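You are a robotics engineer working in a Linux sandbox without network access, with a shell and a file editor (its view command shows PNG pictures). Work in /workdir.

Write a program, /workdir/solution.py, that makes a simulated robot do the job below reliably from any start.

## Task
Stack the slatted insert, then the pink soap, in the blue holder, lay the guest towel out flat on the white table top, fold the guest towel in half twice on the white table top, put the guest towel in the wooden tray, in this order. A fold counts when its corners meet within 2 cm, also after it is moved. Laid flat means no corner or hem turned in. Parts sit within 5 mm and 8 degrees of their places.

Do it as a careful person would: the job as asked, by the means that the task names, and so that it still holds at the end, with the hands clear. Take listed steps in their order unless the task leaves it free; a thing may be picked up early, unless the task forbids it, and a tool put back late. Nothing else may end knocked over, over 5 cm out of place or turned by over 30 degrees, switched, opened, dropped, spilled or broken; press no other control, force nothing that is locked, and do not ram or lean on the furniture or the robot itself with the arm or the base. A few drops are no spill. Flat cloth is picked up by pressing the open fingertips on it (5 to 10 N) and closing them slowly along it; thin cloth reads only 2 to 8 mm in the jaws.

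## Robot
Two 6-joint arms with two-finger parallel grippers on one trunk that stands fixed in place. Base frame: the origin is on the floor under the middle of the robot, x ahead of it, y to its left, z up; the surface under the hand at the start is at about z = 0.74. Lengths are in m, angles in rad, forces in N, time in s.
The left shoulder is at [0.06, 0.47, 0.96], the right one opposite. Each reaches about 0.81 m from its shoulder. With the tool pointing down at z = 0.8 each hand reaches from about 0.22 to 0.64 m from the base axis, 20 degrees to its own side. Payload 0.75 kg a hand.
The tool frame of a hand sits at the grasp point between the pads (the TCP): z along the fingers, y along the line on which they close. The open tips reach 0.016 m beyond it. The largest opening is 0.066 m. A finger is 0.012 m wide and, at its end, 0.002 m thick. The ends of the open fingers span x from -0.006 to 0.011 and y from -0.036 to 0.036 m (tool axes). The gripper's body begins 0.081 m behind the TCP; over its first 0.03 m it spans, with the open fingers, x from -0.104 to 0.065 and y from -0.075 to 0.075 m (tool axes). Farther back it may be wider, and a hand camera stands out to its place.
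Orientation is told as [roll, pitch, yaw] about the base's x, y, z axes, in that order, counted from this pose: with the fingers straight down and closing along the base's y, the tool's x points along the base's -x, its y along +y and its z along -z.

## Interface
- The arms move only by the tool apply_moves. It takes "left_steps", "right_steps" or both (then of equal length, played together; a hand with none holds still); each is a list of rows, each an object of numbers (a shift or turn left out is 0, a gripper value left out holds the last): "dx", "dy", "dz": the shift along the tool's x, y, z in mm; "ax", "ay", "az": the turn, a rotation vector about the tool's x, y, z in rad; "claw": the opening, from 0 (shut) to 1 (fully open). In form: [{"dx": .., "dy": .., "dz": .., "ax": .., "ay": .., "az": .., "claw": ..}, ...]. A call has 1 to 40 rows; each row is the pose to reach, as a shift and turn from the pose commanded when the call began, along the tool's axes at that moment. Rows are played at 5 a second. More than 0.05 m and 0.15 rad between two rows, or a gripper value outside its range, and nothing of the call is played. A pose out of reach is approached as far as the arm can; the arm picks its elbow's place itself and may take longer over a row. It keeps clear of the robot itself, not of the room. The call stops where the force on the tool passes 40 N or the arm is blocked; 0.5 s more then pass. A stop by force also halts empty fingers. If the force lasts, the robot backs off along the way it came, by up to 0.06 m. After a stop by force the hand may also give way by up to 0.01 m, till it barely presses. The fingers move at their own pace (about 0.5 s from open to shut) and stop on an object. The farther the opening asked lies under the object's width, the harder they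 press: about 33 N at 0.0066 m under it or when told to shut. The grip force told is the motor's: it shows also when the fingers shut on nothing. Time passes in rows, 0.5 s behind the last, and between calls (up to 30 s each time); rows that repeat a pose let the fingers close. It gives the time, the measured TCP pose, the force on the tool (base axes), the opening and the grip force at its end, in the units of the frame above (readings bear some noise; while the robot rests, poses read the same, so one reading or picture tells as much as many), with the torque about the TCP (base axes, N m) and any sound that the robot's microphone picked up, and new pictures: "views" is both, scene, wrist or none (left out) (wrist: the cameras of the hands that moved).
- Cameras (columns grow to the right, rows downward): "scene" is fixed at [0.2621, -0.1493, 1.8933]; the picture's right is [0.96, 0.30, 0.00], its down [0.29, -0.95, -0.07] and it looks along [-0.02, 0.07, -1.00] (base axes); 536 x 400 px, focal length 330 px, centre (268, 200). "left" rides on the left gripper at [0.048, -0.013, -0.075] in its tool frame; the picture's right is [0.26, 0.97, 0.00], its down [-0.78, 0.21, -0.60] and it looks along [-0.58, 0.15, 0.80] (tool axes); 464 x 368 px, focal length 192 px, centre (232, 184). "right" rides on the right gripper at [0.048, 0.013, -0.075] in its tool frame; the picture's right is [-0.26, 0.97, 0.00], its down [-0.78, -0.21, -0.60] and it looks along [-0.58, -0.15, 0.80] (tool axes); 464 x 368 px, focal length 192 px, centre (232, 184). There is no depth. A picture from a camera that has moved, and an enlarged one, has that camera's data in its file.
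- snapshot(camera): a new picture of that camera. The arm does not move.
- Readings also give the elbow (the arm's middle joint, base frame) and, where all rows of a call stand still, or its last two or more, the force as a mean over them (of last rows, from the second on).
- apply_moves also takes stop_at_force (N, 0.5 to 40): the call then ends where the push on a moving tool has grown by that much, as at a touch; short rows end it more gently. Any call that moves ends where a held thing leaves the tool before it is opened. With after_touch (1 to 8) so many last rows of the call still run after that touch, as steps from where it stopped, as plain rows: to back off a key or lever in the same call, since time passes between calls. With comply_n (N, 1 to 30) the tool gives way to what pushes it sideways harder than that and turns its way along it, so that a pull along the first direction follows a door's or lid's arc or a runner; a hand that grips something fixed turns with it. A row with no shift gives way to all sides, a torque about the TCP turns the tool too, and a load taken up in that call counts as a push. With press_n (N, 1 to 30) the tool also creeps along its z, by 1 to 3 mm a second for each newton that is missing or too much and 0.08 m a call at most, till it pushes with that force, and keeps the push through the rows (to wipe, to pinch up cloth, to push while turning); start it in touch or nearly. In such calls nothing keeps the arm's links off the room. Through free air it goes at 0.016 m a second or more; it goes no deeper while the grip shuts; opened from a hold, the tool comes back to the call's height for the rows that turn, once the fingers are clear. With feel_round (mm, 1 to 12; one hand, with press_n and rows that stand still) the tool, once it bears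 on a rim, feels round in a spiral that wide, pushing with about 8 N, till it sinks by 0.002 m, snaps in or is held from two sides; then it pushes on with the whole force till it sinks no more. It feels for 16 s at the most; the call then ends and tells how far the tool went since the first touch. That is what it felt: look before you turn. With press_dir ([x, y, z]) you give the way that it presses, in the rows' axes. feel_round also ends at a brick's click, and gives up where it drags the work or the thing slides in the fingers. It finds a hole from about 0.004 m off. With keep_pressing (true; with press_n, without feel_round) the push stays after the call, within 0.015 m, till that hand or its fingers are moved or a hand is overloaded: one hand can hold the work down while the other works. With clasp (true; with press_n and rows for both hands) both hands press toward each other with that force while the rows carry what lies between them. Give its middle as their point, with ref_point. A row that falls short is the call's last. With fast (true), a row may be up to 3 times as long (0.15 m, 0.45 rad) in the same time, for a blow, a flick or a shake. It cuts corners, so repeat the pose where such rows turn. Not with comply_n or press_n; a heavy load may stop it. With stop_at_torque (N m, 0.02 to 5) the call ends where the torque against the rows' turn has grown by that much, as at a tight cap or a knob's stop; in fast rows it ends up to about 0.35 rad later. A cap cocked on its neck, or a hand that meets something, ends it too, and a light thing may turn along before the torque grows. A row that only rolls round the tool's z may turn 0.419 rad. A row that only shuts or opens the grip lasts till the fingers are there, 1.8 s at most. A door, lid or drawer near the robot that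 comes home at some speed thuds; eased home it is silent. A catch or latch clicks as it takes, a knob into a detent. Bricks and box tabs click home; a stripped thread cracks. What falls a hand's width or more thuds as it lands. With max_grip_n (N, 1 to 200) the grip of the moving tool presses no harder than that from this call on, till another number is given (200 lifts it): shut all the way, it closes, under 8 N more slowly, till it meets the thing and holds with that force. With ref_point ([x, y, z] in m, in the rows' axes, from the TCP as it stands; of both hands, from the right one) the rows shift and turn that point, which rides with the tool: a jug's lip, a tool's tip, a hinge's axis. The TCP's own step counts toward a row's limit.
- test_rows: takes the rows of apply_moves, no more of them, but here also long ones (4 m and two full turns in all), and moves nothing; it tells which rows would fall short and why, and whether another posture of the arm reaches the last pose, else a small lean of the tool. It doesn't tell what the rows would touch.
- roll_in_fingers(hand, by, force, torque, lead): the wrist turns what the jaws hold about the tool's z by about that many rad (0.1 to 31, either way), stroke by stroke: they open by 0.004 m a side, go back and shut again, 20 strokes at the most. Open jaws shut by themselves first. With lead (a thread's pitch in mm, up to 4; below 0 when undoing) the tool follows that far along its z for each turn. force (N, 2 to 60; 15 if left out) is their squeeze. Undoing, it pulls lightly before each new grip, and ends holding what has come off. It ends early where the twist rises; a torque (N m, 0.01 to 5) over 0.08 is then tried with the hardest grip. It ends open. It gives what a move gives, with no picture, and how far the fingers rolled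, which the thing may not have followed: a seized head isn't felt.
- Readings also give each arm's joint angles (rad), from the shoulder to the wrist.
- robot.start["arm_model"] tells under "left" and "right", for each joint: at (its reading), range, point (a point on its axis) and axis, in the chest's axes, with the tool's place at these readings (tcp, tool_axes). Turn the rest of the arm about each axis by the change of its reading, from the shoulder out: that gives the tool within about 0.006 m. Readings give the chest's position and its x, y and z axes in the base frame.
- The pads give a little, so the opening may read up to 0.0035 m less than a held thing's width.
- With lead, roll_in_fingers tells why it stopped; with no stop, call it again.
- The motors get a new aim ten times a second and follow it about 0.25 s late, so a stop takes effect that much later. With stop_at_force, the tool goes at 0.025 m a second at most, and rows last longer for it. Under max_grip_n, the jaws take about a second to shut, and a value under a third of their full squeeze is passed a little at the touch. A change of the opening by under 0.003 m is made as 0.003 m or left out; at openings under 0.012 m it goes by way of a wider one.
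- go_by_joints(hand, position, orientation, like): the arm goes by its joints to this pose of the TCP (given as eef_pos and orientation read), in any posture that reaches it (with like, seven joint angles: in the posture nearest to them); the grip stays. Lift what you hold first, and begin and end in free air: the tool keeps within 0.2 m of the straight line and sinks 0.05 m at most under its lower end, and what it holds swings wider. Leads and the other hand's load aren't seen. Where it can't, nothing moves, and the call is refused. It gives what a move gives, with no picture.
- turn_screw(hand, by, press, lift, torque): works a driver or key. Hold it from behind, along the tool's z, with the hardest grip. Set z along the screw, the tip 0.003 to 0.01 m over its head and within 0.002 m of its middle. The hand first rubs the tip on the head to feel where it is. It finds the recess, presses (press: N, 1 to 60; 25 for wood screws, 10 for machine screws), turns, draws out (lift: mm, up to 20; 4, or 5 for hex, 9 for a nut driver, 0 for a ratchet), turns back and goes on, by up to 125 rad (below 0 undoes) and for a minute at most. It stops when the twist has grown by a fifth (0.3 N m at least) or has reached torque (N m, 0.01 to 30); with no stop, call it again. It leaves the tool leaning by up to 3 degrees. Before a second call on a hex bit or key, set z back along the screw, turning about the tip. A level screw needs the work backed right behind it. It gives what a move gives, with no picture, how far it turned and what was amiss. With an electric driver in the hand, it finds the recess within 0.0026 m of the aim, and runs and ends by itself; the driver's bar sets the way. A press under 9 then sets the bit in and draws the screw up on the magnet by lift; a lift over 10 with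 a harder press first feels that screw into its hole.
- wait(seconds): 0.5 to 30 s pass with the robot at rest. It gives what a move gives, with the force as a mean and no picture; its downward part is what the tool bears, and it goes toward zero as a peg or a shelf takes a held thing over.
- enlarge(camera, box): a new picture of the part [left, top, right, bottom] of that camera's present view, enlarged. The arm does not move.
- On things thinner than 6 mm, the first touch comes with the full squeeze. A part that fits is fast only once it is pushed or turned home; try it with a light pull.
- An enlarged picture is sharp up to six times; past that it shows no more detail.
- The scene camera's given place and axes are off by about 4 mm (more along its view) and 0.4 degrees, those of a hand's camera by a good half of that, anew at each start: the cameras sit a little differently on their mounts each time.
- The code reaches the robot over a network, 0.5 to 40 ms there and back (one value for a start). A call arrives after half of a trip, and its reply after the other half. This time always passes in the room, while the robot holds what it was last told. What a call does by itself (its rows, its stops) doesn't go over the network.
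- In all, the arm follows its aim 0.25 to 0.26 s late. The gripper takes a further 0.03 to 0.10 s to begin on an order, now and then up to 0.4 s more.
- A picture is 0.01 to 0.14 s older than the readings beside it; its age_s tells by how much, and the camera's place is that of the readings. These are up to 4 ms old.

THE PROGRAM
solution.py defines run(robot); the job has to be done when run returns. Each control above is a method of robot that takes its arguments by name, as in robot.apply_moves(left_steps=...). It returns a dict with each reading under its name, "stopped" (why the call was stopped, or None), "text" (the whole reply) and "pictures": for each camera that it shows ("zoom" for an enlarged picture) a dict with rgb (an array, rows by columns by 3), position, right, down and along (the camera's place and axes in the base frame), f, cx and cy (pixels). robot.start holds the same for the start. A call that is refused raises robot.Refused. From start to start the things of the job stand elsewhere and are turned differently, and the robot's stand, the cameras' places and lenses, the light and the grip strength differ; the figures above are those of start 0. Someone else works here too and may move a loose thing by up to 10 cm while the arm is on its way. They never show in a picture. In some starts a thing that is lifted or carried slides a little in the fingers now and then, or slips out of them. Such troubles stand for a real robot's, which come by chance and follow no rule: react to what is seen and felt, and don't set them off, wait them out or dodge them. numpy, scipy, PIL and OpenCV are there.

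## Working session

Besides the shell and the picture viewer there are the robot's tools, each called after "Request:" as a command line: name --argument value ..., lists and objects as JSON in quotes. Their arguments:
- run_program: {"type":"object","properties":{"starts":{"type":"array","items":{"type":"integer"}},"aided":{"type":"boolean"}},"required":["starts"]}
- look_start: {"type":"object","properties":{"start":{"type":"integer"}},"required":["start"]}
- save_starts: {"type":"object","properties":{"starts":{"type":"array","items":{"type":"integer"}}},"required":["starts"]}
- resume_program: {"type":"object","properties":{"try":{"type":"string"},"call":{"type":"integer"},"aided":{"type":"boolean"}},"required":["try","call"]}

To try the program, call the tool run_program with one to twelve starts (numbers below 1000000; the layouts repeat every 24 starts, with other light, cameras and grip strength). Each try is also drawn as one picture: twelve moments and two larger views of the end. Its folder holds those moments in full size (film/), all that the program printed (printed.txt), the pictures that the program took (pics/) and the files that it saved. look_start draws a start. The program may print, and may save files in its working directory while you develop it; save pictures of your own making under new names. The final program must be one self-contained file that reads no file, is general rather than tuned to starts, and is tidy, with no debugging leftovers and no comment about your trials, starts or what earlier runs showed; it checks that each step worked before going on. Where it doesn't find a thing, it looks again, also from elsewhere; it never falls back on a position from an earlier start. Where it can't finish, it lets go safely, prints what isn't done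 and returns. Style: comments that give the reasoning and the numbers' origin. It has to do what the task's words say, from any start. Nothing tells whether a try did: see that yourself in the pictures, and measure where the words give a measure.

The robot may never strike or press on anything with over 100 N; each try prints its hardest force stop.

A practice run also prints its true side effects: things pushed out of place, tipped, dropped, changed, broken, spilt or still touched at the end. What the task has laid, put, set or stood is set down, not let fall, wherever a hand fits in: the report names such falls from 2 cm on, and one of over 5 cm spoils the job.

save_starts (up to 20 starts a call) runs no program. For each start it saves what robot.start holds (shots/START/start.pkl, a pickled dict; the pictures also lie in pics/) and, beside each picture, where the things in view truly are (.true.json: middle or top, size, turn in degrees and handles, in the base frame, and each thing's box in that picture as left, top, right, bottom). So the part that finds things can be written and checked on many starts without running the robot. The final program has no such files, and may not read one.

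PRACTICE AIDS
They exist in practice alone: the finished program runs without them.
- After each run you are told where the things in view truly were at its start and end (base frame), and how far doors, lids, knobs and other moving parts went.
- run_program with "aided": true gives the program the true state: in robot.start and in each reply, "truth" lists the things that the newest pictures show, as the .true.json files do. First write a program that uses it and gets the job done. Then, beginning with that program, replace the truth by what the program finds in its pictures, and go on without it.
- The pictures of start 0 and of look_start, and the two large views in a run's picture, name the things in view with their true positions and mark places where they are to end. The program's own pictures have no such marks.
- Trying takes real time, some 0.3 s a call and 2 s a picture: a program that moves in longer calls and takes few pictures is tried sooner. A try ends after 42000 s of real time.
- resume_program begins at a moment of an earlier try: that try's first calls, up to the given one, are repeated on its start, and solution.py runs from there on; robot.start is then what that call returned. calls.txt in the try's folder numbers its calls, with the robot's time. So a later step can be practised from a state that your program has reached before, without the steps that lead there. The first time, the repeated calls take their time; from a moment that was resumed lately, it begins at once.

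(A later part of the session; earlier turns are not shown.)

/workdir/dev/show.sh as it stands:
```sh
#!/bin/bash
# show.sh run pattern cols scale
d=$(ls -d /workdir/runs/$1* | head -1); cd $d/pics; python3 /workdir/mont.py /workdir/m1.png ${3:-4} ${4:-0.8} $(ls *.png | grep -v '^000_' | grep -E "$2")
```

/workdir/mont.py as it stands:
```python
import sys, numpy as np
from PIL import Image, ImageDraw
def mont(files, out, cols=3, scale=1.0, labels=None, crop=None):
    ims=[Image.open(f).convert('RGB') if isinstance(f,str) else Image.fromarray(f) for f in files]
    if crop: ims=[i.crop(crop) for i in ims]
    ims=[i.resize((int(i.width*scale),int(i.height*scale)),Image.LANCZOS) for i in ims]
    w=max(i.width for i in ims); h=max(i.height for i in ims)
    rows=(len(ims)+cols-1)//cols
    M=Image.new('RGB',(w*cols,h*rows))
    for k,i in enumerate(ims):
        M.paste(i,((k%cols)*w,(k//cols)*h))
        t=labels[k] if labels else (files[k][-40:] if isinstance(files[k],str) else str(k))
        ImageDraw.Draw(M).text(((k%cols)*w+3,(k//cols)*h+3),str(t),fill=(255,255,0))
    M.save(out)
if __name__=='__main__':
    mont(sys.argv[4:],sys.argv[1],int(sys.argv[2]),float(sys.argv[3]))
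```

```bash
cd /workdir
cat > dev/motion.py <<'E'
import numpy as np
from scipy.spatial.transform import Rotation as Rot

# ---------------------------------------------------------------- arm geometry
HANDS = ('left', 'right')
SIDE = {'left': 1.0, 'right': -1.0}
SHOULDER = {h: np.array([0.06, 0.47 * SIDE[h], 0.96]) for h in HANDS}
UPPER_ARM, FOREARM, WRIST_TO_TCP = 0.3059, 0.300, 0.1997   # from the arm model's joint points
ELBOW_BEND = 0.1963      # the upper arm's line is offset from its joint's zero by this angle
TIP = 0.016              # the fingertips reach this far beyond the TCP
MAX_GAP = 0.066
DOWN = np.diag([-1.0, 1.0, -1.0])   # tool axes with the fingers down, closing along y
TABLE_Z = 0.74
FRICTION = np.array([5.0, 11.0, 11.0, 2.0, 6.0, 8.0]) * 1e-3


def unit(v):
    v = np.asarray(v, float)
    return v / max(np.linalg.norm(v), 1e-9)


def heading(v):
    return float(np.arctan2(v[1], v[0]))


def along(angle):
    return np.array([np.cos(angle), np.sin(angle)])


def wrap(angle, period=2 * np.pi):
    return (angle + period / 2) % period - period / 2


def dist(a, b):
    return float(np.linalg.norm(np.asarray(a)[:2] - np.asarray(b)[:2]))


def cross(a, b):
    return a[..., 0] * b[..., 1] - a[..., 1] * b[..., 0]


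def pose(xy, z, yaw, lean=(0.0, 0.0)):
    return np.array([xy[0], xy[1], z, yaw, lean[0], lean[1]], float)


def shifted(p, dx=0.0, dy=0.0, dz=0.0):
    return p + [dx, dy, dz, 0, 0, 0]


def at_height(p, z):
    return shifted(p, dz=z - p[2])


def frame(p):
    R = Rot.from_rotvec([p[5], -p[4], 0]).as_matrix() @ Rot.from_euler('z', p[3]).as_matrix() @ DOWN
    return p[:3] - TIP * R[:, 2], R


def azimuth(hand, xy):
    return heading(np.asarray(xy)[:2] - SHOULDER[hand][:2])


def pose_of(hand, tcp, R):
    z = R[:, 2]
    lean = unit(z[:2]) * np.arccos(np.clip(-z[2], -1, 1))
    level = Rot.from_rotvec([-lean[1], lean[0], 0]).as_matrix() @ R @ DOWN
    tip = tcp + TIP * z
    az = azimuth(hand, tip)
    return pose(tip, tip[2], az + wrap(heading(level[:, 0]) - az), lean)


def inverse(hand, tcp, R):
    w = tcp - WRIST_TO_TCP * R[:, 2] - SHOULDER[hand]
    r = np.hypot(w[0], w[1])
    c = (w @ w - UPPER_ARM ** 2 - FOREARM ** 2) / (2 * UPPER_ARM * FOREARM)
    elbow = np.arccos(np.clip(c, -1, 1))
    upper = np.arctan2(r, w[2]) - np.arctan2(FOREARM * np.sin(elbow), UPPER_ARM + FOREARM * np.cos(elbow))
    M = Rot.from_euler('ZY', [heading(w), upper + elbow]).as_matrix().T @ R
    return np.array([heading(w), upper - ELBOW_BEND, elbow + ELBOW_BEND, np.arctan2(M[1, 2], M[0, 2]),
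                     np.arccos(np.clip(M[2, 2], -1, 1)), np.arctan2(M[2, 1], -M[2, 0])])


def forward(hand, q):
    upper = Rot.from_euler('ZY', [q[0], q[1] + ELBOW_BEND]).as_matrix()
    fore = Rot.from_euler('ZY', [q[0], q[1] + q[2]]).as_matrix()
    R = fore @ Rot.from_euler('ZYZ', q[3:]).as_matrix()
    return SHOULDER[hand] + UPPER_ARM * upper[:, 2] + FOREARM * fore[:, 2] + WRIST_TO_TCP * R[:, 2], R


def sag(q):
    fore = np.sin(q[1] + q[2])
    return np.array([0, -0.012 * np.sin(q[1] + ELBOW_BEND) - 0.010 * fore, -0.011 * fore, 0, 0, 0])


def stretch(hand, p):
    tcp, R = frame(p)
    return np.linalg.norm(tcp - WRIST_TO_TCP * R[:, 2] - SHOULDER[hand])


def reaching(hand, xy, z, yaw, least=0.0, limit=0.58):
    out = along(azimuth(hand, xy))
    for tilt in np.arange(least, 1.2, 0.02):
        p = pose(xy, z, yaw, out * tilt)
        if stretch(hand, p) <= limit:
            break
    return p


class Arms:
    def __init__(self, robot):
        self.robot = robot
        self.reply = robot.start
        self.command, self.aim, self.drag = {}, {}, {}
        self.log = []
        for h in HANDS:
            self.anchor(h)

    def frame(self, hand):
        R = Rot.from_euler('xyz', self.reply[hand + '_orientation']).as_matrix() @ DOWN
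        return np.array(self.reply[hand + '_eef_pos'], float), R

    def where(self, hand):
        return pose_of(hand, *self.frame(hand))

    def gap(self, hand):
        return self.reply[hand + '_finger_gap']

    def anchor(self, hand):
        q = inverse(hand, *self.frame(hand))
        self.command[hand] = forward(hand, q + sag(q))
        self.aim[hand] = self.where(hand)
        self.drag[hand] = np.zeros(6)

    def sync(self, hand):
        tcp, R = self.command[hand]
        try:
            self.reply = self.robot.go_by_joints(hand=hand, position=tcp.tolist(),
                                                 orientation=Rot.from_matrix(R @ DOWN).as_euler('xyz').tolist())
        except self.robot.Refused as e:
            print('refused', e)

    def rows(self, hand, frames, claws=None):
        tcp0, R0 = self.command[hand]
        rows = []
        for k, (tcp, R) in enumerate(frames):
            values = [*(R0.T @ (tcp - tcp0) * 1000), *Rot.from_matrix(R0.T @ R).as_rotvec()]
            row = dict(zip(('dx', 'dy', 'dz', 'ax', 'ay', 'az'), map(float, values)))
            if claws is not None:
                row['claw'] = float(np.clip(claws[k] / MAX_GAP, 0, 1))
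            rows.append(row)
        return rows

    def play(self, frames, claws=None, **options):
        count = len(next(iter(frames.values())))
        for i in range(0, count, 40):
            steps = {h + '_steps': self.rows(h, f[i:i + 40], claws[h][i:i + 40] if claws and h in claws else None)
                     for h, f in frames.items()}
            self.reply = self.robot.apply_moves(**steps, **(options if i + 40 >= count else {}))
            for h, f in frames.items():
                self.command[h] = f[i:i + 40][-1]
            self.log.append((dict(self.command), dict(self.aim), {k: v for k, v in self.reply.items() if k != 'pictures'}))
            short = [h for h in frames if any(k.startswith(h + ' hand out of reach') for k in self.reply)]
            if self.reply['stopped'] or short:
                print('   !!', self.reply['stopped'], [v for k, v in self.reply.items() if 'out of reach' in k])
                for h in frames if self.reply['stopped'] else short:
                    self.anchor(h)
                return False
        return True

    def move(self, paths, step=0.04, gap=None, **options):
        paths = {h: [self.aim[h]] + list(np.atleast_2d(p)) for h, p in paths.items()}
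        poses = {h: [] for h in paths}
        for k in range(1, len(next(iter(paths.values())))):
            n = 1
            for p in paths.values():
                turn = abs(p[k][3] - p[k - 1][3]) + np.linalg.norm(p[k][4:] - p[k - 1][4:])
                n = max(n, int(np.ceil(np.linalg.norm(p[k][:3] - p[k - 1][:3]) / min(step, 0.03) - 1e-6)), int(np.ceil(turn / 0.11)))
            for h, p in paths.items():
                poses[h] += list(np.linspace(p[k - 1], p[k], n + 1)[1:])
        frames = {}
        for h, line in poses.items():
            last = inverse(h, *frame(self.aim[h]))
            frames[h] = []
            for p in line:
                q = inverse(h, *frame(p))
                want = np.clip(self.drag[h] + (q - last) * 4, -FRICTION, FRICTION)
                self.drag[h] = want
                frames[h].append(forward(h, q + sag(q) + self.drag[h]))
                last = q
            self.aim[h] = line[-1]
        claws = None if gap is None else {h: [gap] * len(frames[h]) for h in frames}
        return self.play(frames, claws, **options)

    def settle(self, hands, tolerance=0.0015, tries=3):
        for _ in range(tries):
            frames = {}
            for h in hands:
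                if np.linalg.norm(self.where(h)[:3] - self.aim[h][:3]) <= tolerance:
                    continue
                want, now = inverse(h, *frame(self.aim[h])), inverse(h, *self.frame(h))
                command, error = inverse(h, *self.command[h]), want - now
                edge = want + sag(want) + np.sign(error) * FRICTION * 0.8
                goal = np.where((edge - command - error) * error > 0, edge, command + error)
                frames[h] = [forward(h, np.where(abs(error) > 0.0015, goal, command))]
            if not frames or not self.play(frames):
                break

    def jaws(self, hands, gap, rows=1, **options):
        claws = {h: np.linspace(self.gap(h), gap, rows + 1)[1:] for h in hands}
        return self.play({h: [self.command[h]] * rows for h in hands}, claws, **options)
E
cat > dev/dbg.py <<'E'
import numpy as np, pickle
from motion import *
np.set_printoptions(precision=3,suppress=True,linewidth=170)
def proj(p, X):
    d=np.array(X)-np.array(p['position'])
    z=d@np.array(p['along'])
    return np.stack([p['cx']+p['f']*(d@np.array(p['right']))/z, p['cy']+p['f']*(d@np.array(p['down']))/z],-1)
class D:
    def __init__(s,a):
        s.a=a; s.r=a.robot; s.scene=s.r.start['pictures'].get('scene') or s.r.snapshot(camera='scene')['pictures']['scene']
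    def look(s,c=(.38,.08,.75),half=.3,tag=''):
        u=proj(s.scene,c); w=s.scene['f']*half/1.15
        box=[max(0,u[0]-w),max(0,u[1]-w),min(536,u[0]+w),min(400,u[1]+w)]
        z=s.r.enlarge(camera='scene',box=[int(b) for b in box]); s.truth={t['name']:t for t in z.get('truth',[])}
        t=s.truth.get('guest towel')
        if t:
            C=np.array(t['own_corners'])
            print(tag,'towel',{k:v for k,v in t.items() if k not in('name','corners','centre')},[float(np.linalg.norm(C[i]-C[j]).round(3)) for i,j in [(0,1),(1,2),(2,3),(3,0),(0,2),(1,3)]])
            return C
    def st(s,h,tag=''):
        a=s.a; r=a.reply
        print(tag,h,'t',r['time_s'],'at',a.where(h),'err',np.round((a.where(h)-a.aim[h])*1000).astype(int),'F',r[h+'_contact_force'],'gap',r[h+'_finger_gap'],r[h+'_gripper_force'])
    def save(s): pickle.dump(s.a.log,open('log.pkl','wb'))
def park(a,hs):
    a.move({h:[at_height(a.aim[h],max(a.aim[h][2],.86)),pose([.3,.45*SIDE[h]],1.0,0)] for h in hs})
def level(h,xy,yaw):
    for dy in sorted(np.arange(-1.5,1.51,.1),key=abs):
        for t in np.arange(0,.76,.02):
            az=azimuth(h,xy); y=az+wrap(yaw+dy-az,np.pi)
            p=pose(xy,TABLE_Z,y,along(y)*t)
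            if stretch(h,p)<.58: return p
def pinch(d,P,op=.04,depth=.014,rows=8,views=None):
    a=d.a; V={'views':views} if views else {}
    a.move({h:[at_height(p,.85),at_height(p,.765)] for h,p in P.items()},gap=op); 
    for h in P: d.st(h,'hover')
    a.settle(list(P))
    for h in P: d.st(h,'settled')
    a.move({h:at_height(p,TABLE_Z-depth) for h,p in P.items()},step=.008,**V)
    for h in P: d.st(h,'down')
    a.jaws(list(P),0.,rows); a.jaws(list(P),0.,1,**V)
    for h in P: d.st(h,'shut')
E
cat > solution.py <<'E'
import sys; sys.path.insert(0,'/workdir/dev')
from dbg import *
def run(robot):
    a=Arms(robot); d=D(a)
    for h in HANDS: a.sync(h)
    park(a,HANDS)
    C=d.look(); m=np.array(d.truth['guest towel']['centre'])
    k=3; c=C[k]; u=unit((m-c)[:2])
    pinch(d,{'left':level('left',c[:2]+u*.015,heading(u))})
    p=a.aim['left']; X=.36
    a.move({'left':[at_height(p,.9),reaching('left',[X,.25],1.26,0.,.5),reaching('left',[X,-.03],1.26,-.5,.5)]}); d.st('left')
    a.move({'left':[reaching('left',[X,-.02],1.22,-.5,.5),reaching('left',[X,.44],.775,0.)]},step=.025); d.st('left')
    C=d.look(tag='dragged'); c=C[2]; u=unit(unit((C[3]-c)[:2])+unit((C[1]-c)[:2]))
    pinch(d,{'right':level('right',c[:2]+u*.02,heading(u))},views='wrist')
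    yc=.15
    def both(x,z,w,yl,yr): return {'left':reaching('left',[x,yc+w/2],z,yl),'right':reaching('right',[x,yc-w/2],z,yr)}
    def seq(*L): return {h:[l[h] for l in L] for h in HANDS}
    a.move({h:at_height(a.aim[h],.8) for h in HANDS})
    yl,yr=0.,.8
    a.move(both(.45,1.05,.33,yl,yr),step=.02); d.look(tag='up')
    for w in (.35,.37,.39):
        a.move(both(.45,1.05,w,yl,yr),views='wrist'); d.st('left');d.st('right'); d.look(tag='w %s'%w)
    a.move(seq(both(.53,1.03,.37,yl,yr),both(.26,.755,.37,yl,yr)),step=.02,views='wrist'); d.look(tag='laid')
    a.jaws(HANDS,.03,3)
    park(a,HANDS)
    d.look(tag='free')
    d.save()
E
```

```text
(no output)
```

Request:
run_program --starts '[3]' --aided true

```text
start 3: the program ran to its end; ended at 65 s after 35 calls; force stops 1, the hardest at 40 N; side effects: none; picture: runs/007_start3/film.png
truly, at the start (base frame, m): soap holder middle [0.629, 0.221, 0.748], turned -28.0 degrees; slatted insert middle [0.513, 0.506, 0.748], turned 166.0 degrees; guest soap middle [0.664, 0.379, 0.753], turned 119.0 degrees; guest towel middle [0.306, 0.349, 0.761], its own corners [[0.305, 0.44, 0.743], [0.262, 0.318, 0.743], [0.317, 0.212, 0.743], [0.381, 0.451, 0.743]], 28% lying open; white table top top [0.57, 0.03, 0.74], turned -90.0 degrees; towel tray top [0.564, -0.248, 0.746], turned -107.0 degrees; wooden tray middle [0.564, -0.248, 0.751], turned -107.0 degrees
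truly, at the end (base frame, m): soap holder middle [0.629, 0.221, 0.748], turned -28.0 degrees; slatted insert middle [0.513, 0.506, 0.748], turned 166.0 degrees; guest soap middle [0.664, 0.379, 0.753], turned 119.0 degrees; guest towel middle [0.315, 0.124, 0.745], its own corners [[0.433, 0.321, 0.743], [0.425, -0.074, 0.745], [0.263, -0.039, 0.777], [0.293, 0.316, 0.755]], 77% lying open; white table top top [0.57, 0.03, 0.74], turned -90.0 degrees; towel tray top [0.564, -0.248, 0.746], turned -107.0 degrees; wooden tray middle [0.564, -0.248, 0.751], turned -107.0 degrees
t 36.1 at [0.447 0.092 0.767 0.376 0.614 0.241] err [ 1  0  2 -2  1 -3] F [-0.3, -1.1, -1.2] gap 0.04 0.0
down right t 37.6 at [0.451 0.104 0.75  0.369 0.638 0.287] err [ 6 12 24 -9 24 43] F [-3.5, -7.3, 13.0] gap 0.04 0.0
   !! stopped in row 5 (right hand): the held thing left the tool; the commanded pose is now the measured one []
shut right t 45.2 at [0.449 0.109 0.751 0.37  0.639 0.298] err [ 0  1  0 -2  1  0] F [-1.2, -1.7, 3.2] gap 0.0067 3.8
up towel {'top_z': 1.059, 'own_corners': [[0.474, 0.305, 0.827], [0.45, -0.077, 0.851], [0.453, -0.013, 1.052], [0.462, 0.313, 1.059]], 'lies_open': 0.21} [0.384, 0.211, 0.326, 0.232, 0.39, 0.442]
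 left t 50.9 at [ 0.449  0.316  1.046 -0.025 -0.002 -0.007] err [ -1  -9  -4 -25  -2  -7] F [4.6, -5.3, 2.1] gap 0.0022 32.8
 right t 50.9 at [ 0.445 -0.022  1.05   0.811  0.271  0.321] err [-5  3  0 11 -6  5] F [-4.8, -3.5, -3.4] gap 0.003 31.6
w 0.35 towel {'top_z': 1.063, 'own_corners': [[0.442, 0.306, 0.824], [0.434, -0.082, 0.854], [0.449, -0.02, 1.055], [0.461, 0.317, 1.058]], 'lies_open': 0.21} [0.389, 0.211, 0.337, 0.235, 0.4, 0.449]
 left t 51.7 at [ 0.448  0.319  1.046 -0.04  -0.001 -0.014] err [ -2 -16  -4 -40  -1 -14] F [3.5, -7.3, 1.5] gap 0.0022 33.4
 right t 51.7 at [ 0.44  -0.026  1.044  0.822  0.252  0.307] err [-10   9  -6  22 -16   9] F [5.0, 10.4, 0.9] gap 0.003 32.8
w 0.37 towel {'top_z': 1.058, 'own_corners': [[0.437, 0.308, 0.824], [0.431, -0.082, 0.85], [0.444, -0.024, 1.049], [0.46, 0.32, 1.058]], 'lies_open': 0.2} [0.391, 0.208, 0.344, 0.235, 0.401, 0.454]
 left t 52.4 at [ 0.446  0.325  1.048 -0.047 -0.001 -0.019] err [ -4 -20  -2 -47  -1 -19] F [4.9, -7.9, 0.2] gap 0.0022 33.2
 right t 52.4 at [ 0.436 -0.032  1.051  0.826  0.233  0.286] err [-14  13   1  26 -10  20] F [-5.1, -0.3, -3.1] gap 0.003 32.9
w 0.39 towel {'top_z': 1.06, 'own_corners': [[0.451, 0.322, 0.827], [0.43, -0.068, 0.832], [0.441, -0.03, 1.055], [0.46, 0.327, 1.06]], 'lies_open': 0.2} [0.391, 0.226, 0.358, 0.233, 0.42, 0.457]
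laid towel {'top_z': 0.771, 'own_corners': [[0.442, 0.328, 0.743], [0.423, -0.069, 0.745], [0.261, -0.024, 0.761], [0.271, 0.333, 0.768]], 'lies_open': 0.77} [0.397, 0.169, 0.357, 0.173, 0.396, 0.43]
   !! None ["row 1 (row 1: the arm can't take that pose from this posture; short by 0.0 m and 0.052 rad)"]
free towel {'top_z': 0.777, 'own_corners': [[0.433, 0.321, 0.743], [0.425, -0.074, 0.745], [0.263, -0.039, 0.777], [0.293, 0.316, 0.755]], 'lies_open': 0.77} [0.395, 0.169, 0.357, 0.141, 0.4, 0.412]
```

```bash
cd /workdir; cat runs/007*/printed.txt | cut -c1-250 | head -22; dev/show.sh 007 'zoom|left|right' 5 0.7
```

```text
 towel {'top_z': 0.813, 'own_corners': [[0.305, 0.44, 0.743], [0.262, 0.318, 0.743], [0.317, 0.212, 0.743], [0.381, 0.451, 0.743]], 'lies_open': 0.28} [0.129, 0.119, 0.247, 0.077, 0.228, 0.178]
hover left t 8.3 at [ 0.373  0.437  0.765  0.943 -0.002 -0.002] err [ 1 -2  0  6 -2 -2] F [1.1, -0.2, 0.7] gap 0.04 0.1
settled left t 10.5 at [0.374 0.44  0.766 0.93  0.    0.   ] err [ 2  1  1 -7  0  0] F [2.9, -0.9, -1.3] gap 0.04 0.1
   !! stopped in row 5 (left hand): the force on the tool passed its limit at 40 N (the readings are from after the stop); the commanded pose is now the measured one []
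down left t 12.3 at [ 0.38   0.438  0.743  0.941  0.033 -0.003] err [0 0 0 0 0 0] F [-0.2, -0.2, 5.2] gap 0.04 0.6
shut left t 16.1 at [ 0.381  0.439  0.743  0.944  0.031 -0.001] err [ 0  0  0  3 -2  1] F [0.5, -1.2, 2.9] gap 0.0026 33.1
 left t 22.6 at [ 0.36  -0.032  1.257 -0.5    0.504 -0.849] err [  0  -2  -3   0 -10   8] F [-2.6, 4.4, -4.6] gap 0.0022 32.9
 left t 28.8 at [ 0.356  0.44   0.772 -0.002 -0.014 -0.002] err [ -4   0  -3  -2 -14  -2] F [0.1, -0.1, 1.1] gap 0.0022 32.4
dragged towel {'top_z': 0.785, 'own_corners': [[0.417, 0.337, 0.743], [0.327, 0.045, 0.743], [0.463, 0.082, 0.743], [0.367, 0.44, 0.784]], 'lies_open': 0.61} [0.306, 0.141, 0.373, 0.122, 0.259, 0.399]
hover right t 33.9 at [0.445 0.094 0.763 0.378 0.604 0.244] err [ -1   2  -2   0 -10   0] F [-3.0, -7.7, 1.5] gap 0.04 0.0
settled right t 36.1 at [0.447 0.092 0.767 0.376 0.614 0.241] err [ 1  0  2 -2  1 -3] F [-0.3, -1.1, -1.2] gap 0.04 0.0
down right t 37.6 at [0.451 0.104 0.75  0.369 0.638 0.287] err [ 6 12 24 -9 24 43] F [-3.5, -7.3, 13.0] gap 0.04 0.0
   !! stopped in row 5 (right hand): the held thing left the tool; the commanded pose is now the measured one []
shut right t 45.2 at [0.449 0.109 0.751 0.37  0.639 0.298] err [ 0  1  0 -2  1  0] F [-1.2, -1.7, 3.2] gap 0.0067 3.8
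up towel {'top_z': 1.059, 'own_corners': [[0.474, 0.305, 0.827], [0.45, -0.077, 0.851], [0.453, -0.013, 1.052], [0.462, 0.313, 1.059]], 'lies_open': 0.21} [0.384, 0.211, 0.326, 0.232, 0.39, 0.442]
 left t 50.9 at [ 0.449  0.316  1.046 -0.025 -0.002 -0.007] err [ -1  -9  -4 -25  -2  -7] F [4.6, -5.3, 2.1] gap 0.0022 32.8
 right t 50.9 at [ 0.445 -0.022  1.05   0.811  0.271  0.321] err [-5  3  0 11 -6  5] F [-4.8, -3.5, -3.4] gap 0.003 31.6
w 0.35 towel {'top_z': 1.063, 'own_corners': [[0.442, 0.306, 0.824], [0.434, -0.082, 0.854], [0.449, -0.02, 1.055], [0.461, 0.317, 1.058]], 'lies_open': 0.21} [0.389, 0.211, 0.337, 0.235, 0.4, 0.449]
 left t 51.7 at [ 0.448  0.319  1.046 -0.04  -0.001 -0.014] err [ -2 -16  -4 -40  -1 -14] F [3.5, -7.3, 1.5] gap 0.0022 33.4
 right t 51.7 at [ 0.44  -0.026  1.044  0.822  0.252  0.307] err [-10   9  -6  22 -16   9] F [5.0, 10.4, 0.9] gap 0.003 32.8
w 0.37 towel {'top_z': 1.058, 'own_corners': [[0.437, 0.308, 0.824], [0.431, -0.082, 0.85], [0.444, -0.024, 1.049], [0.46, 0.32, 1.058]], 'lies_open': 0.2} [0.391, 0.208, 0.344, 0.235, 0.401, 0.454]
 left t 52.4 at [ 0.446  0.325  1.048 -0.047 -0.001 -0.019] err [ -4 -20  -2 -47  -1 -19] F [4.9, -7.9, 0.2] gap 0.0022 33.2
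```

View /workdir/m1.png

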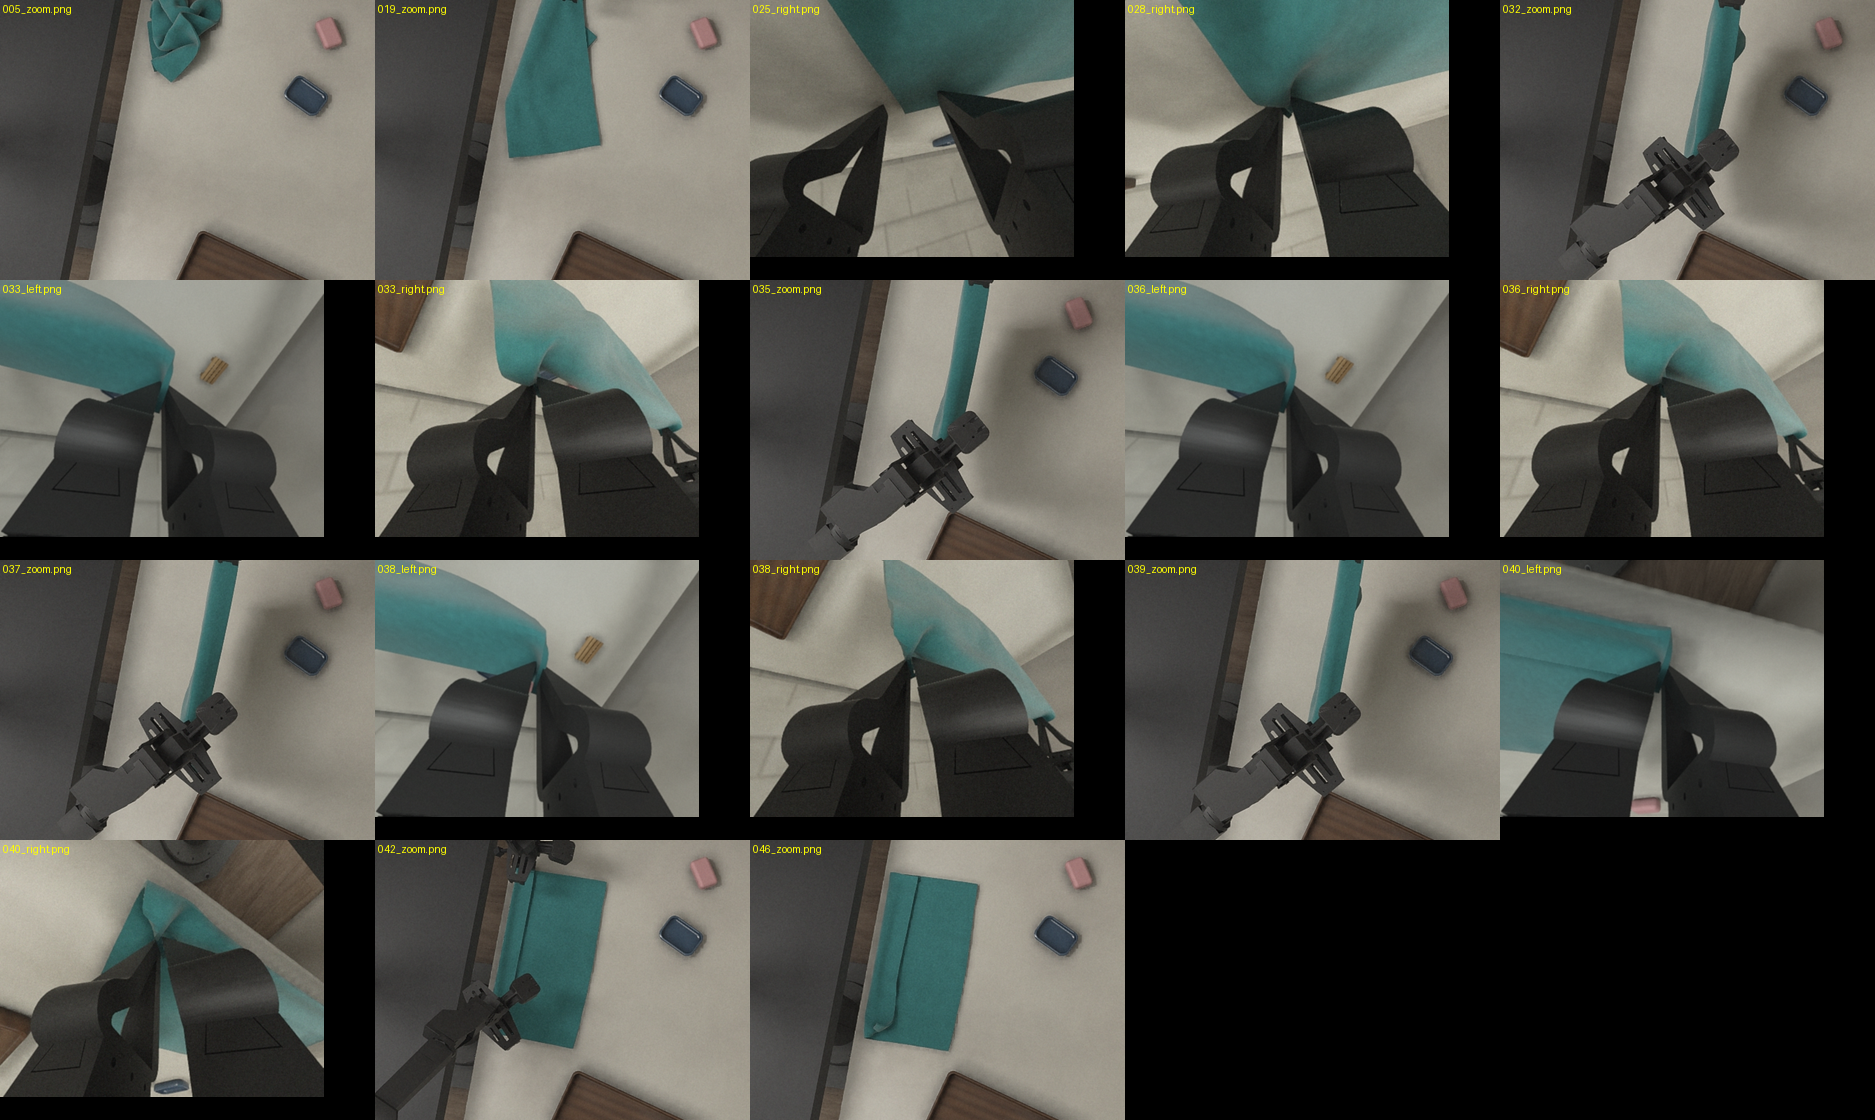

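```bash
cd /workdir
cat > dev/layouts.py <<'E'
import json,numpy as np
def layout(i):
    T={}
    for j in (i%24,i%24+24):
        for c in ('scene','left','right'):
            try:
                for t in json.load(open(f'/workdir/shots/{j}/pics/000_{c}.true.json'))['things']: T.setdefault(t['name'],t)
            except FileNotFoundError: pass
    return T
def rect(c,size,yaw):
    u=np.array([np.cos(yaw),np.sin(yaw)]); v=np.array([-u[1],u[0]])
    return np.array([np.array(c[:2])+a*size[0]/2*u+b*size[1]/2*v for a,b in((1,1),(-1,1),(-1,-1),(1,-1))])
def sep(A,B):
    best=-9
    for P in (A,B):
        for k in range(2):
            e=P[k+1]-P[k]; n=np.array([-e[1],e[0]])/np.linalg.norm(e); a=A@n; b=B@n
            best=max(best,a.min()-b.max(),b.min()-a.max())
    return best
E
python3 - <<'E'
import sys; sys.path.insert(0,'dev')
from layouts import *
import cv2
SL=np.array([.06,.47]);SR=np.array([.06,-.47])
ims=[]
for i in range(24):
    T=layout(i); tb=T['white table top']['top']; x0=tb[0]-.35
    tr=T['towel tray']; TR=rect(tr['top'],(.19,.325),np.radians(tr['yaw'])); h=T['soap holder']; H=rect(h['centre'],(.092,.066),np.radians(h['yaw']))
    res=[]; im=np.full((330,420,3),255,np.uint8)
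    def px(P): return np.int32(np.stack([(0.72-P[:,1])*300,(0.95-P[:,0])*300],1))
    cv2.polylines(im,[px(rect(tb,(1.28,.7),np.radians(-90)))],True,(0,0,0)); cv2.fillPoly(im,[px(TR)],(120,70,30)); cv2.fillPoly(im,[px(H)],(0,0,200))
    for S in (SL,SR):
        for r in (.585,.70): cv2.circle(im,tuple(px(S[None])[0].tolist()),int(r*300),(200,200,200))
    for rng,col in ((range(60,121,5),(0,160,0)),(range(-30,31,5),(255,0,0))):
        best=(-9,)
        for th in rng:
            for x in np.arange(.3,.52,.01):
                for y in np.arange(-.15,.25,.01):
                    C=rect((x,y),(.40,.28),np.radians(th))
                    o=np.argsort(C[:,1]); 
                    rr=max(np.linalg.norm(C[o[:2]]-SR,axis=1).max(),np.linalg.norm(C[o[2:]]-SL,axis=1).max())
                    if rr>.69: continue
                    s=min(sep(C,TR),sep(C,H),C[:,0].min()-max(x0,.17))
                    if s>best[0]: best=(s,x,y,th,rr,C)
        res.append(np.round(best[:5],3)); cv2.polylines(im,[px(best[5])],True,col)
    print(i,res); ims.append(im)
from mont import mont
mont(ims,'m1.png',6,.75)
E
```

```text
0 [array([ 1.00e-03,  4.90e-01, -1.20e-01,  9.50e+01,  6.69e-01]), array([ 0.045,  0.46 , -0.11 , 15.   ,  0.687])]
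1 [array([ 0.077,  0.5  ,  0.08 , 75.   ,  0.669]), array([0.04, 0.46, 0.01, 0.  , 0.69])]
2 [array([6.30e-02, 3.80e-01, 2.40e-01, 9.00e+01, 6.87e-01]), array([  0.047,   0.46 ,   0.22 , -30.   ,   0.688])]
3 [array([3.30e-02, 4.00e-01, 1.30e-01, 9.00e+01, 6.25e-01]), array([ 9.00e-03,  4.50e-01,  5.00e-02, -1.00e+01,  6.89e-01])]
4 [array([ 1.20e-02,  4.50e-01, -1.30e-01,  9.50e+01,  6.43e-01]), array([ 0.018,  0.46 , -0.08 , 10.   ,  0.686])]
5 [array([1.03e-01, 4.60e-01, 4.00e-02, 1.05e+02, 6.85e-01]), array([0.09 , 0.46 , 0.   , 0.   , 0.685])]
6 [array([ 1.30e-02,  3.40e-01, -6.00e-02,  9.50e+01,  5.13e-01]), array([ 0.046,  0.44 , -0.08 ,  5.   ,  0.69 ])]
7 [array([ 2.90e-02,  4.10e-01, -1.50e-01,  8.50e+01,  6.67e-01]), array([ 0.041,  0.44 , -0.15 , 15.   ,  0.69 ])]
8 [array([-1.0e-03,  3.6e-01, -6.0e-02,  9.0e+01,  5.5e-01]), array([ 0.019,  0.46 , -0.08 , 10.   ,  0.686])]
9 [array([8.90e-02, 4.00e-01, 1.10e-01, 9.00e+01, 6.12e-01]), array([ 0.057,  0.44 ,  0.01 , -5.   ,  0.681])]
10 [array([-0.   ,  0.31 ,  0.09 , 90.   ,  0.531]), array([ 0.025,  0.41 ,  0.08 , -5.   ,  0.666])]
11 [array([3.00e-02, 3.40e-01, 0.00e+00, 9.00e+01, 4.99e-01]), array([0.059, 0.43 , 0.   , 0.   , 0.659])]
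12 [array([ 2.1e-02,  3.5e-01, -1.2e-01,  9.5e+01,  5.6e-01]), array([ 0.035,  0.44 , -0.15 , 15.   ,  0.69 ])]
13 [array([-8.00e-03,  3.20e-01,  5.00e-02,  9.50e+01,  5.34e-01]), array([  0.038,   0.43 ,   0.02 , -10.   ,   0.686])]
14 [array([3.0e-02, 3.4e-01, 1.3e-01, 9.0e+01, 5.8e-01]), array([  0.016,   0.43 ,   0.05 , -15.   ,   0.687])]
15 [array([1.70e-02, 4.10e-01, 1.10e-01, 1.00e+02, 6.63e-01]), array([ 1.10e-02,  4.60e-01,  1.20e-01, -1.50e+01,  6.87e-01])]
16 [array([4.30e-02, 4.20e-01, 2.30e-01, 8.50e+01, 6.86e-01]), array([-0.005,  0.42 , -0.07 ,  0.   ,  0.688])]
17 [array([-3.00e-02,  3.30e-01,  3.00e-02,  9.00e+01,  5.08e-01]), array([-0.041,  0.4  , -0.03 , -5.   ,  0.669])]
18 [array([1.00e-01, 5.10e-01, 8.00e-02, 9.00e+01, 6.86e-01]), array([-0.01,  0.46, -0.01,  0.  ,  0.69])]
19 [array([-7.00e-03,  3.20e-01,  2.00e-02,  9.50e+01,  5.15e-01]), array([ 0.022,  0.42 ,  0.02 , -5.   ,  0.659])]
20 [array([ 5.60e-02,  4.90e-01, -9.00e-02,  9.50e+01,  6.53e-01]), array([ 0.04,  0.46, -0.01,  0.  ,  0.69])]
21 [array([7.10e-02, 4.50e-01, 8.00e-02, 9.50e+01, 6.56e-01]), array([ 0.04,  0.46, -0.01,  0.  ,  0.69])]
22 [array([3.70e-02, 4.30e-01, 2.40e-01, 6.00e+01, 6.25e-01]), array([-4.00e-03,  4.10e-01,  2.40e-01, -2.50e+01,  6.87e-01])]
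23 [array([ 3.50e-02,  4.80e-01, -1.20e-01,  9.00e+01,  6.82e-01]), array([ 0.059,  0.45 , -0.1  , 10.   ,  0.689])]
```

View /workdir/m1.png

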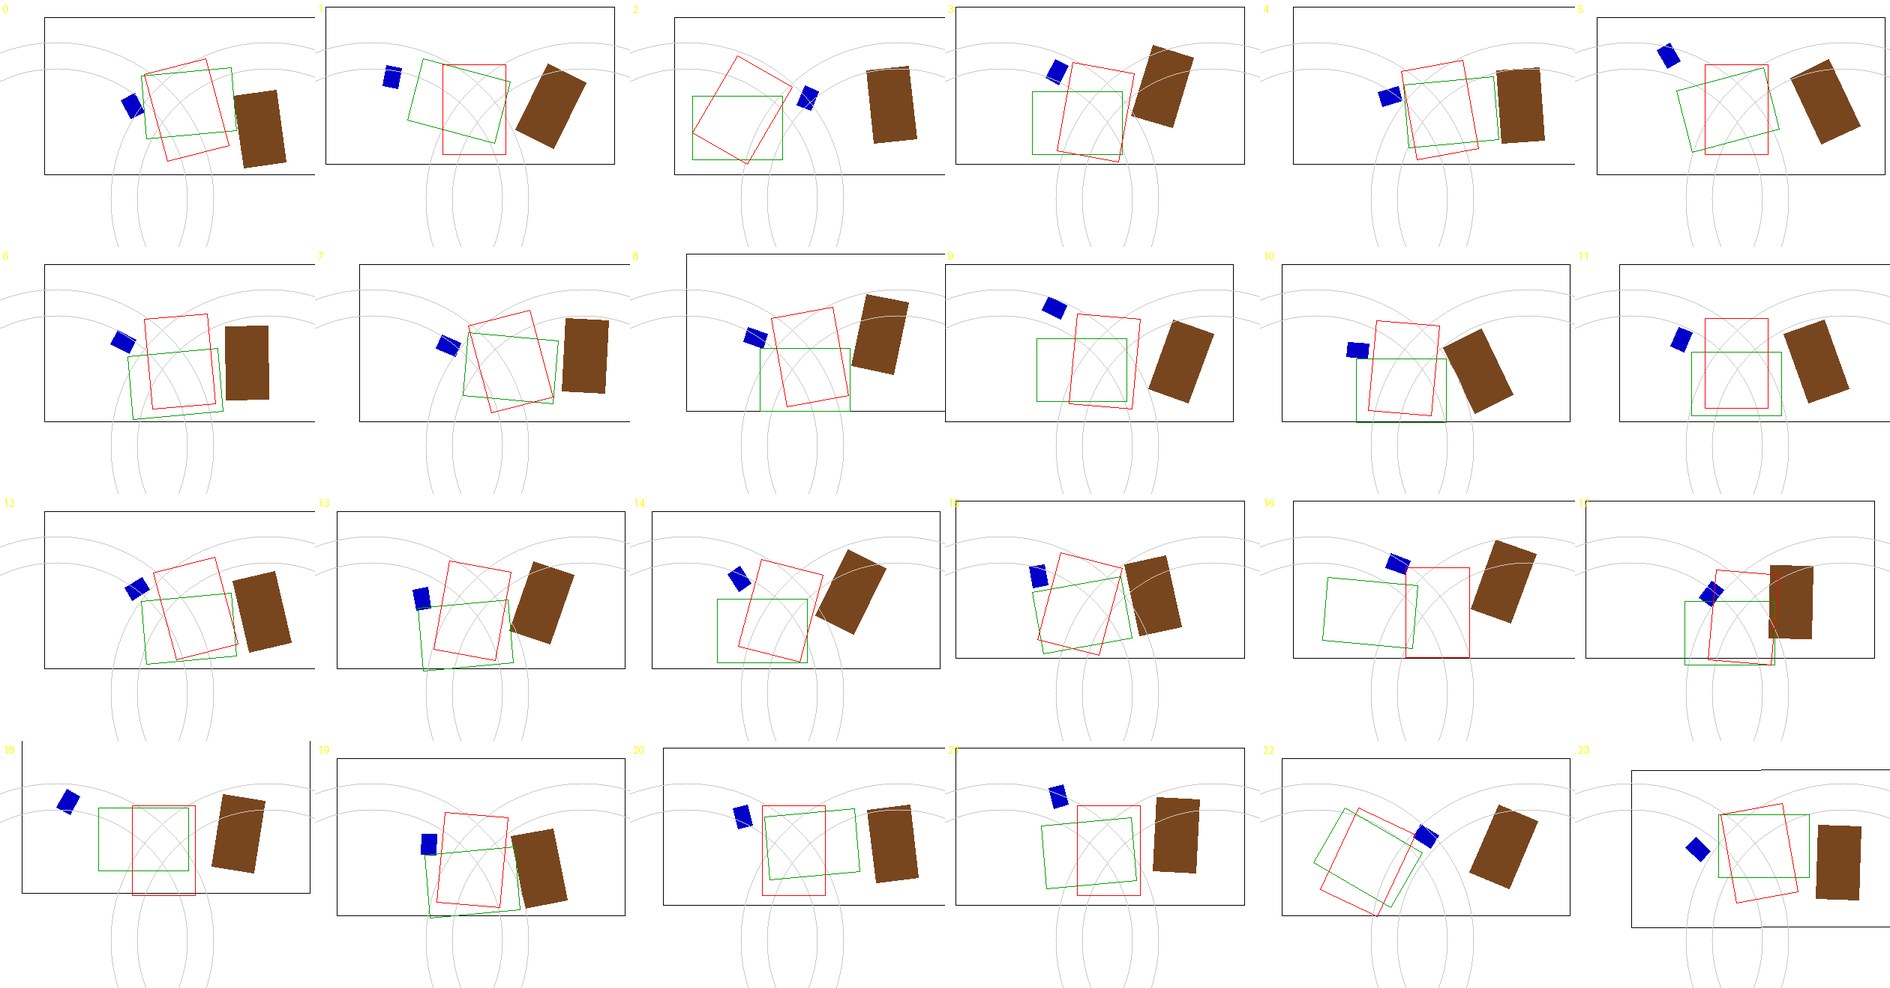

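```bash
cd /workdir; cat > solution.py <<'E'
import sys; sys.path.insert(0,'/workdir/dev')
from dbg import *
def run(robot):
    a=Arms(robot); d=D(a)
    for h in HANDS: a.sync(h)
    park(a,HANDS)
    d.look(); T=d.truth
    def show(tag):
        d.look((.55,.25,.75),.25); print(tag,[(t['centre'],t['yaw'],t['tilt']) for n,t in d.truth.items() if n in('soap holder','slatted insert','guest soap')])
    def pick(name,gap,off=0.,z=.744):
        t=d.truth[name]; c=np.array(t['centre'][:2]); y=np.radians(t['yaw']); c=c+off*along(y+np.pi/2)
        az=azimuth('left',c); y=az+wrap(y-az,np.pi)
        p=pose(c,z,y); print('stretch',stretch('left',p))
        a.move({'left':[at_height(p,.86),at_height(p,.80)]},gap=gap,views='wrist'); a.move({'left':at_height(p,.775)});a.settle(['left']); robot.snapshot(camera='left')
        a.move({'left':p},step=.004); d.st('left','down')
        a.jaws(['left'],0.,4,max_grip_n=15); a.jaws(['left'],0.,1,views='wrist'); d.st('left','shut')
        a.move({'left':at_height(p,.775)},step=.01,views='wrist'); d.st('left','up'); show('lifted')
        return p
    p=pick('soap holder',.025,.031,.747)
    q=shifted(p,.04,.06)
    a.move({'left':[at_height(q,.775)]},step=.02); a.move({'left':q},step=.005); a.jaws(['left'],.02,2); a.move({'left':at_height(q,.85)}); show('holder moved')
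    H=d.truth['soap holder']; c=np.array(H['centre'][:2]); y=np.radians(H['yaw']); y=azimuth('left',c)+wrap(y-azimuth('left',c),np.pi)
    for name,z,op in (('slatted insert',.75,.056),('guest soap',.768,.058)):
        pick(name,.066,0,.746)
        q=pose(c,z,y); a.move({'left':[at_height(a.aim['left'],z+.035),at_height(q,z+.035)]},step=.02,views='wrist'); a.move({'left':at_height(q,z+.016)},step=.005); a.settle(['left']); robot.snapshot(camera='left'); show('above')
        a.move({'left':q},step=.003); d.st('left','placed'); a.jaws(['left'],op,2,views='wrist'); a.move({'left':at_height(q,.85)},step=.015,views='wrist'); show(name)
    park(a,['left']); d.look((c[0],c[1],.76),.1)
    # push along the holder's short axis with the open tips
    n=along(y-np.pi/2)
    if n[1]>0: n=-n
    yaw=heading(n); az=azimuth('left',c); yaw=az+wrap(yaw-az,np.pi)
    p=pose(c-n*.055,.748,yaw)
    a.move({'left':[at_height(p,.85),at_height(p,.77)]},gap=.045); a.move({'left':p},step=.005)
    q=pose(c+n*.12,.748,yaw); q=reaching('left',q,.748,yaw)
    a.move({'left':q},step=.008,views='wrist'); d.st('left','pushed'); a.move({'left':[shifted(q,*(-n*.015)),at_height(shifted(q,*(-n*.015)),.85)]}); park(a,['left']); show('pushed')
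    d.save()
E
```

```text
(no output)
```

Request:
run_program --starts '[19]' --aided true

```text
start 19: the program ran to its end; ended at 85 s after 67 calls; force stops 0; side effects: none; picture: runs/008_start19/film.png
truly, at the start (base frame, m): soap holder middle [0.489, 0.213, 0.748], turned -1.0 degrees; slatted insert middle [0.586, 0.35, 0.748], turned 55.0 degrees; guest soap middle [0.435, 0.051, 0.753], turned -3.0 degrees; guest towel middle [0.312, 0.269, 0.758], its own corners [[0.318, 0.369, 0.743], [0.263, 0.25, 0.743], [0.311, 0.113, 0.743], [0.389, 0.377, 0.743]], 37% lying open; white table top top [0.52, -0.02, 0.74], turned -90.0 degrees; towel tray top [0.382, -0.276, 0.746], turned -79.0 degrees; wooden tray middle [0.382, -0.276, 0.751], turned -79.0 degrees
truly, at the end (base frame, m): soap holder middle [0.508, 0.126, 0.748], turned -10.0 degrees; slatted insert middle [0.51, 0.129, 0.754], turned -10.0 degrees; guest soap middle [0.508, 0.121, 0.776], turned -10.0 degrees; guest towel middle [0.312, 0.269, 0.758], its own corners [[0.318, 0.369, 0.743], [0.263, 0.25, 0.743], [0.311, 0.113, 0.743], [0.389, 0.377, 0.743]], 37% lying open; white table top top [0.52, -0.02, 0.74], turned -90.0 degrees; towel tray top [0.382, -0.276, 0.746], turned -79.0 degrees; wooden tray middle [0.382, -0.276, 0.751], turned -79.0 degrees
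, 0)]
placed left t 39.0 at [ 0.527  0.275  0.754 -0.11   0.007 -0.004] err [ 0  0  4 -5  7 -4] F [-1.8, 0.6, 9.2] gap 0.0497 13.5
 towel {'top_z': 0.797, 'own_corners': [[0.318, 0.369, 0.743], [0.263, 0.25, 0.743], [0.311, 0.113, 0.743], [0.389, 0.377, 0.743]], 'lies_open': 0.37} [0.131, 0.145, 0.275, 0.071, 0.256, 0.179]
slatted insert [([0.525, 0.273, 0.748], -6.0, 0), ([0.526, 0.276, 0.754], -6.0, 0), ([0.435, 0.051, 0.753], -3.0, 0)]
stretch 0.5623067579177756
down left t 50.2 at [ 0.435  0.05   0.746 -0.049 -0.    -0.002] err [ 0 -1  0  3  0 -2] F [0.1, -0.4, 1.4] gap 0.0655 0.0
shut left t 53.0 at [ 0.433  0.049  0.744 -0.049  0.002 -0.003] err [-2 -2 -2  3  2 -3] F [2.4, -3.1, 3.7] gap 0.0455 13.3
up left t 54.1 at [ 0.432  0.05   0.771 -0.049 -0.005  0.002] err [-3 -1 -4  3 -5  2] F [1.9, -2.8, -3.3] gap 0.0455 13.2
 towel {'top_z': 0.797, 'own_corners': [[0.318, 0.369, 0.743], [0.263, 0.25, 0.743], [0.311, 0.113, 0.743], [0.389, 0.377, 0.743]], 'lies_open': 0.37} [0.131, 0.145, 0.275, 0.071, 0.256, 0.179]
lifted [([0.525, 0.273, 0.748], -6.0, 0), ([0.526, 0.276, 0.754], -6.0, 0), ([0.434, 0.052, 0.78], -3.0, 0)]
 towel {'top_z': 0.797, 'own_corners': [[0.318, 0.369, 0.743], [0.263, 0.25, 0.743], [0.311, 0.113, 0.743], [0.389, 0.377, 0.743]], 'lies_open': 0.37} [0.131, 0.145, 0.275, 0.071, 0.256, 0.179]
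above [([0.525, 0.273, 0.748], -6.0, 0), ([0.526, 0.276, 0.754], -6.0, 0), ([0.526, 0.277, 0.794], -8.0, 2)]
placed left t 63.1 at [ 0.527  0.275  0.767 -0.111  0.002 -0.002] err [ 0  0 -1 -6  2 -2] F [0.8, -0.2, 0.7] gap 0.0455 13.1
 towel {'top_z': 0.797, 'own_corners': [[0.318, 0.369, 0.743], [0.263, 0.25, 0.743], [0.311, 0.113, 0.743], [0.389, 0.377, 0.743]], 'lies_open': 0.37} [0.131, 0.145, 0.275, 0.071, 0.256, 0.179]
guest soap [([0.525, 0.273, 0.748], -6.0, 0), ([0.526, 0.276, 0.754], -6.0, 0), ([0.525, 0.277, 0.776], -8.0, 0)]
 towel {'top_z': 0.797, 'own_corners': [[0.318, 0.369, 0.743], [0.263, 0.25, 0.743], [0.311, 0.113, 0.743], [0.389, 0.377, 0.743]], 'lies_open': 0.37} [0.131, 0.145, 0.275, 0.071, 0.256, 0.179]
pushed left t 79.7 at [ 0.517  0.158  0.75  -1.669  0.004 -0.001] err [ 3  3  2  7  4 -1] F [-5.5, 5.2, 3.4] gap 0.0454 0.1
 towel {'top_z': 0.797, 'own_corners': [[0.318, 0.369, 0.743], [0.263, 0.25, 0.743], [0.311, 0.113, 0.743], [0.389, 0.377, 0.743]], 'lies_open': 0.37} [0.131, 0.145, 0.275, 0.071, 0.256, 0.179]
pushed [([0.508, 0.126, 0.748], -10.0, 0), ([0.51, 0.129, 0.754], -10.0, 0), ([0.508, 0.121, 0.776], -10.0, 0)]
```

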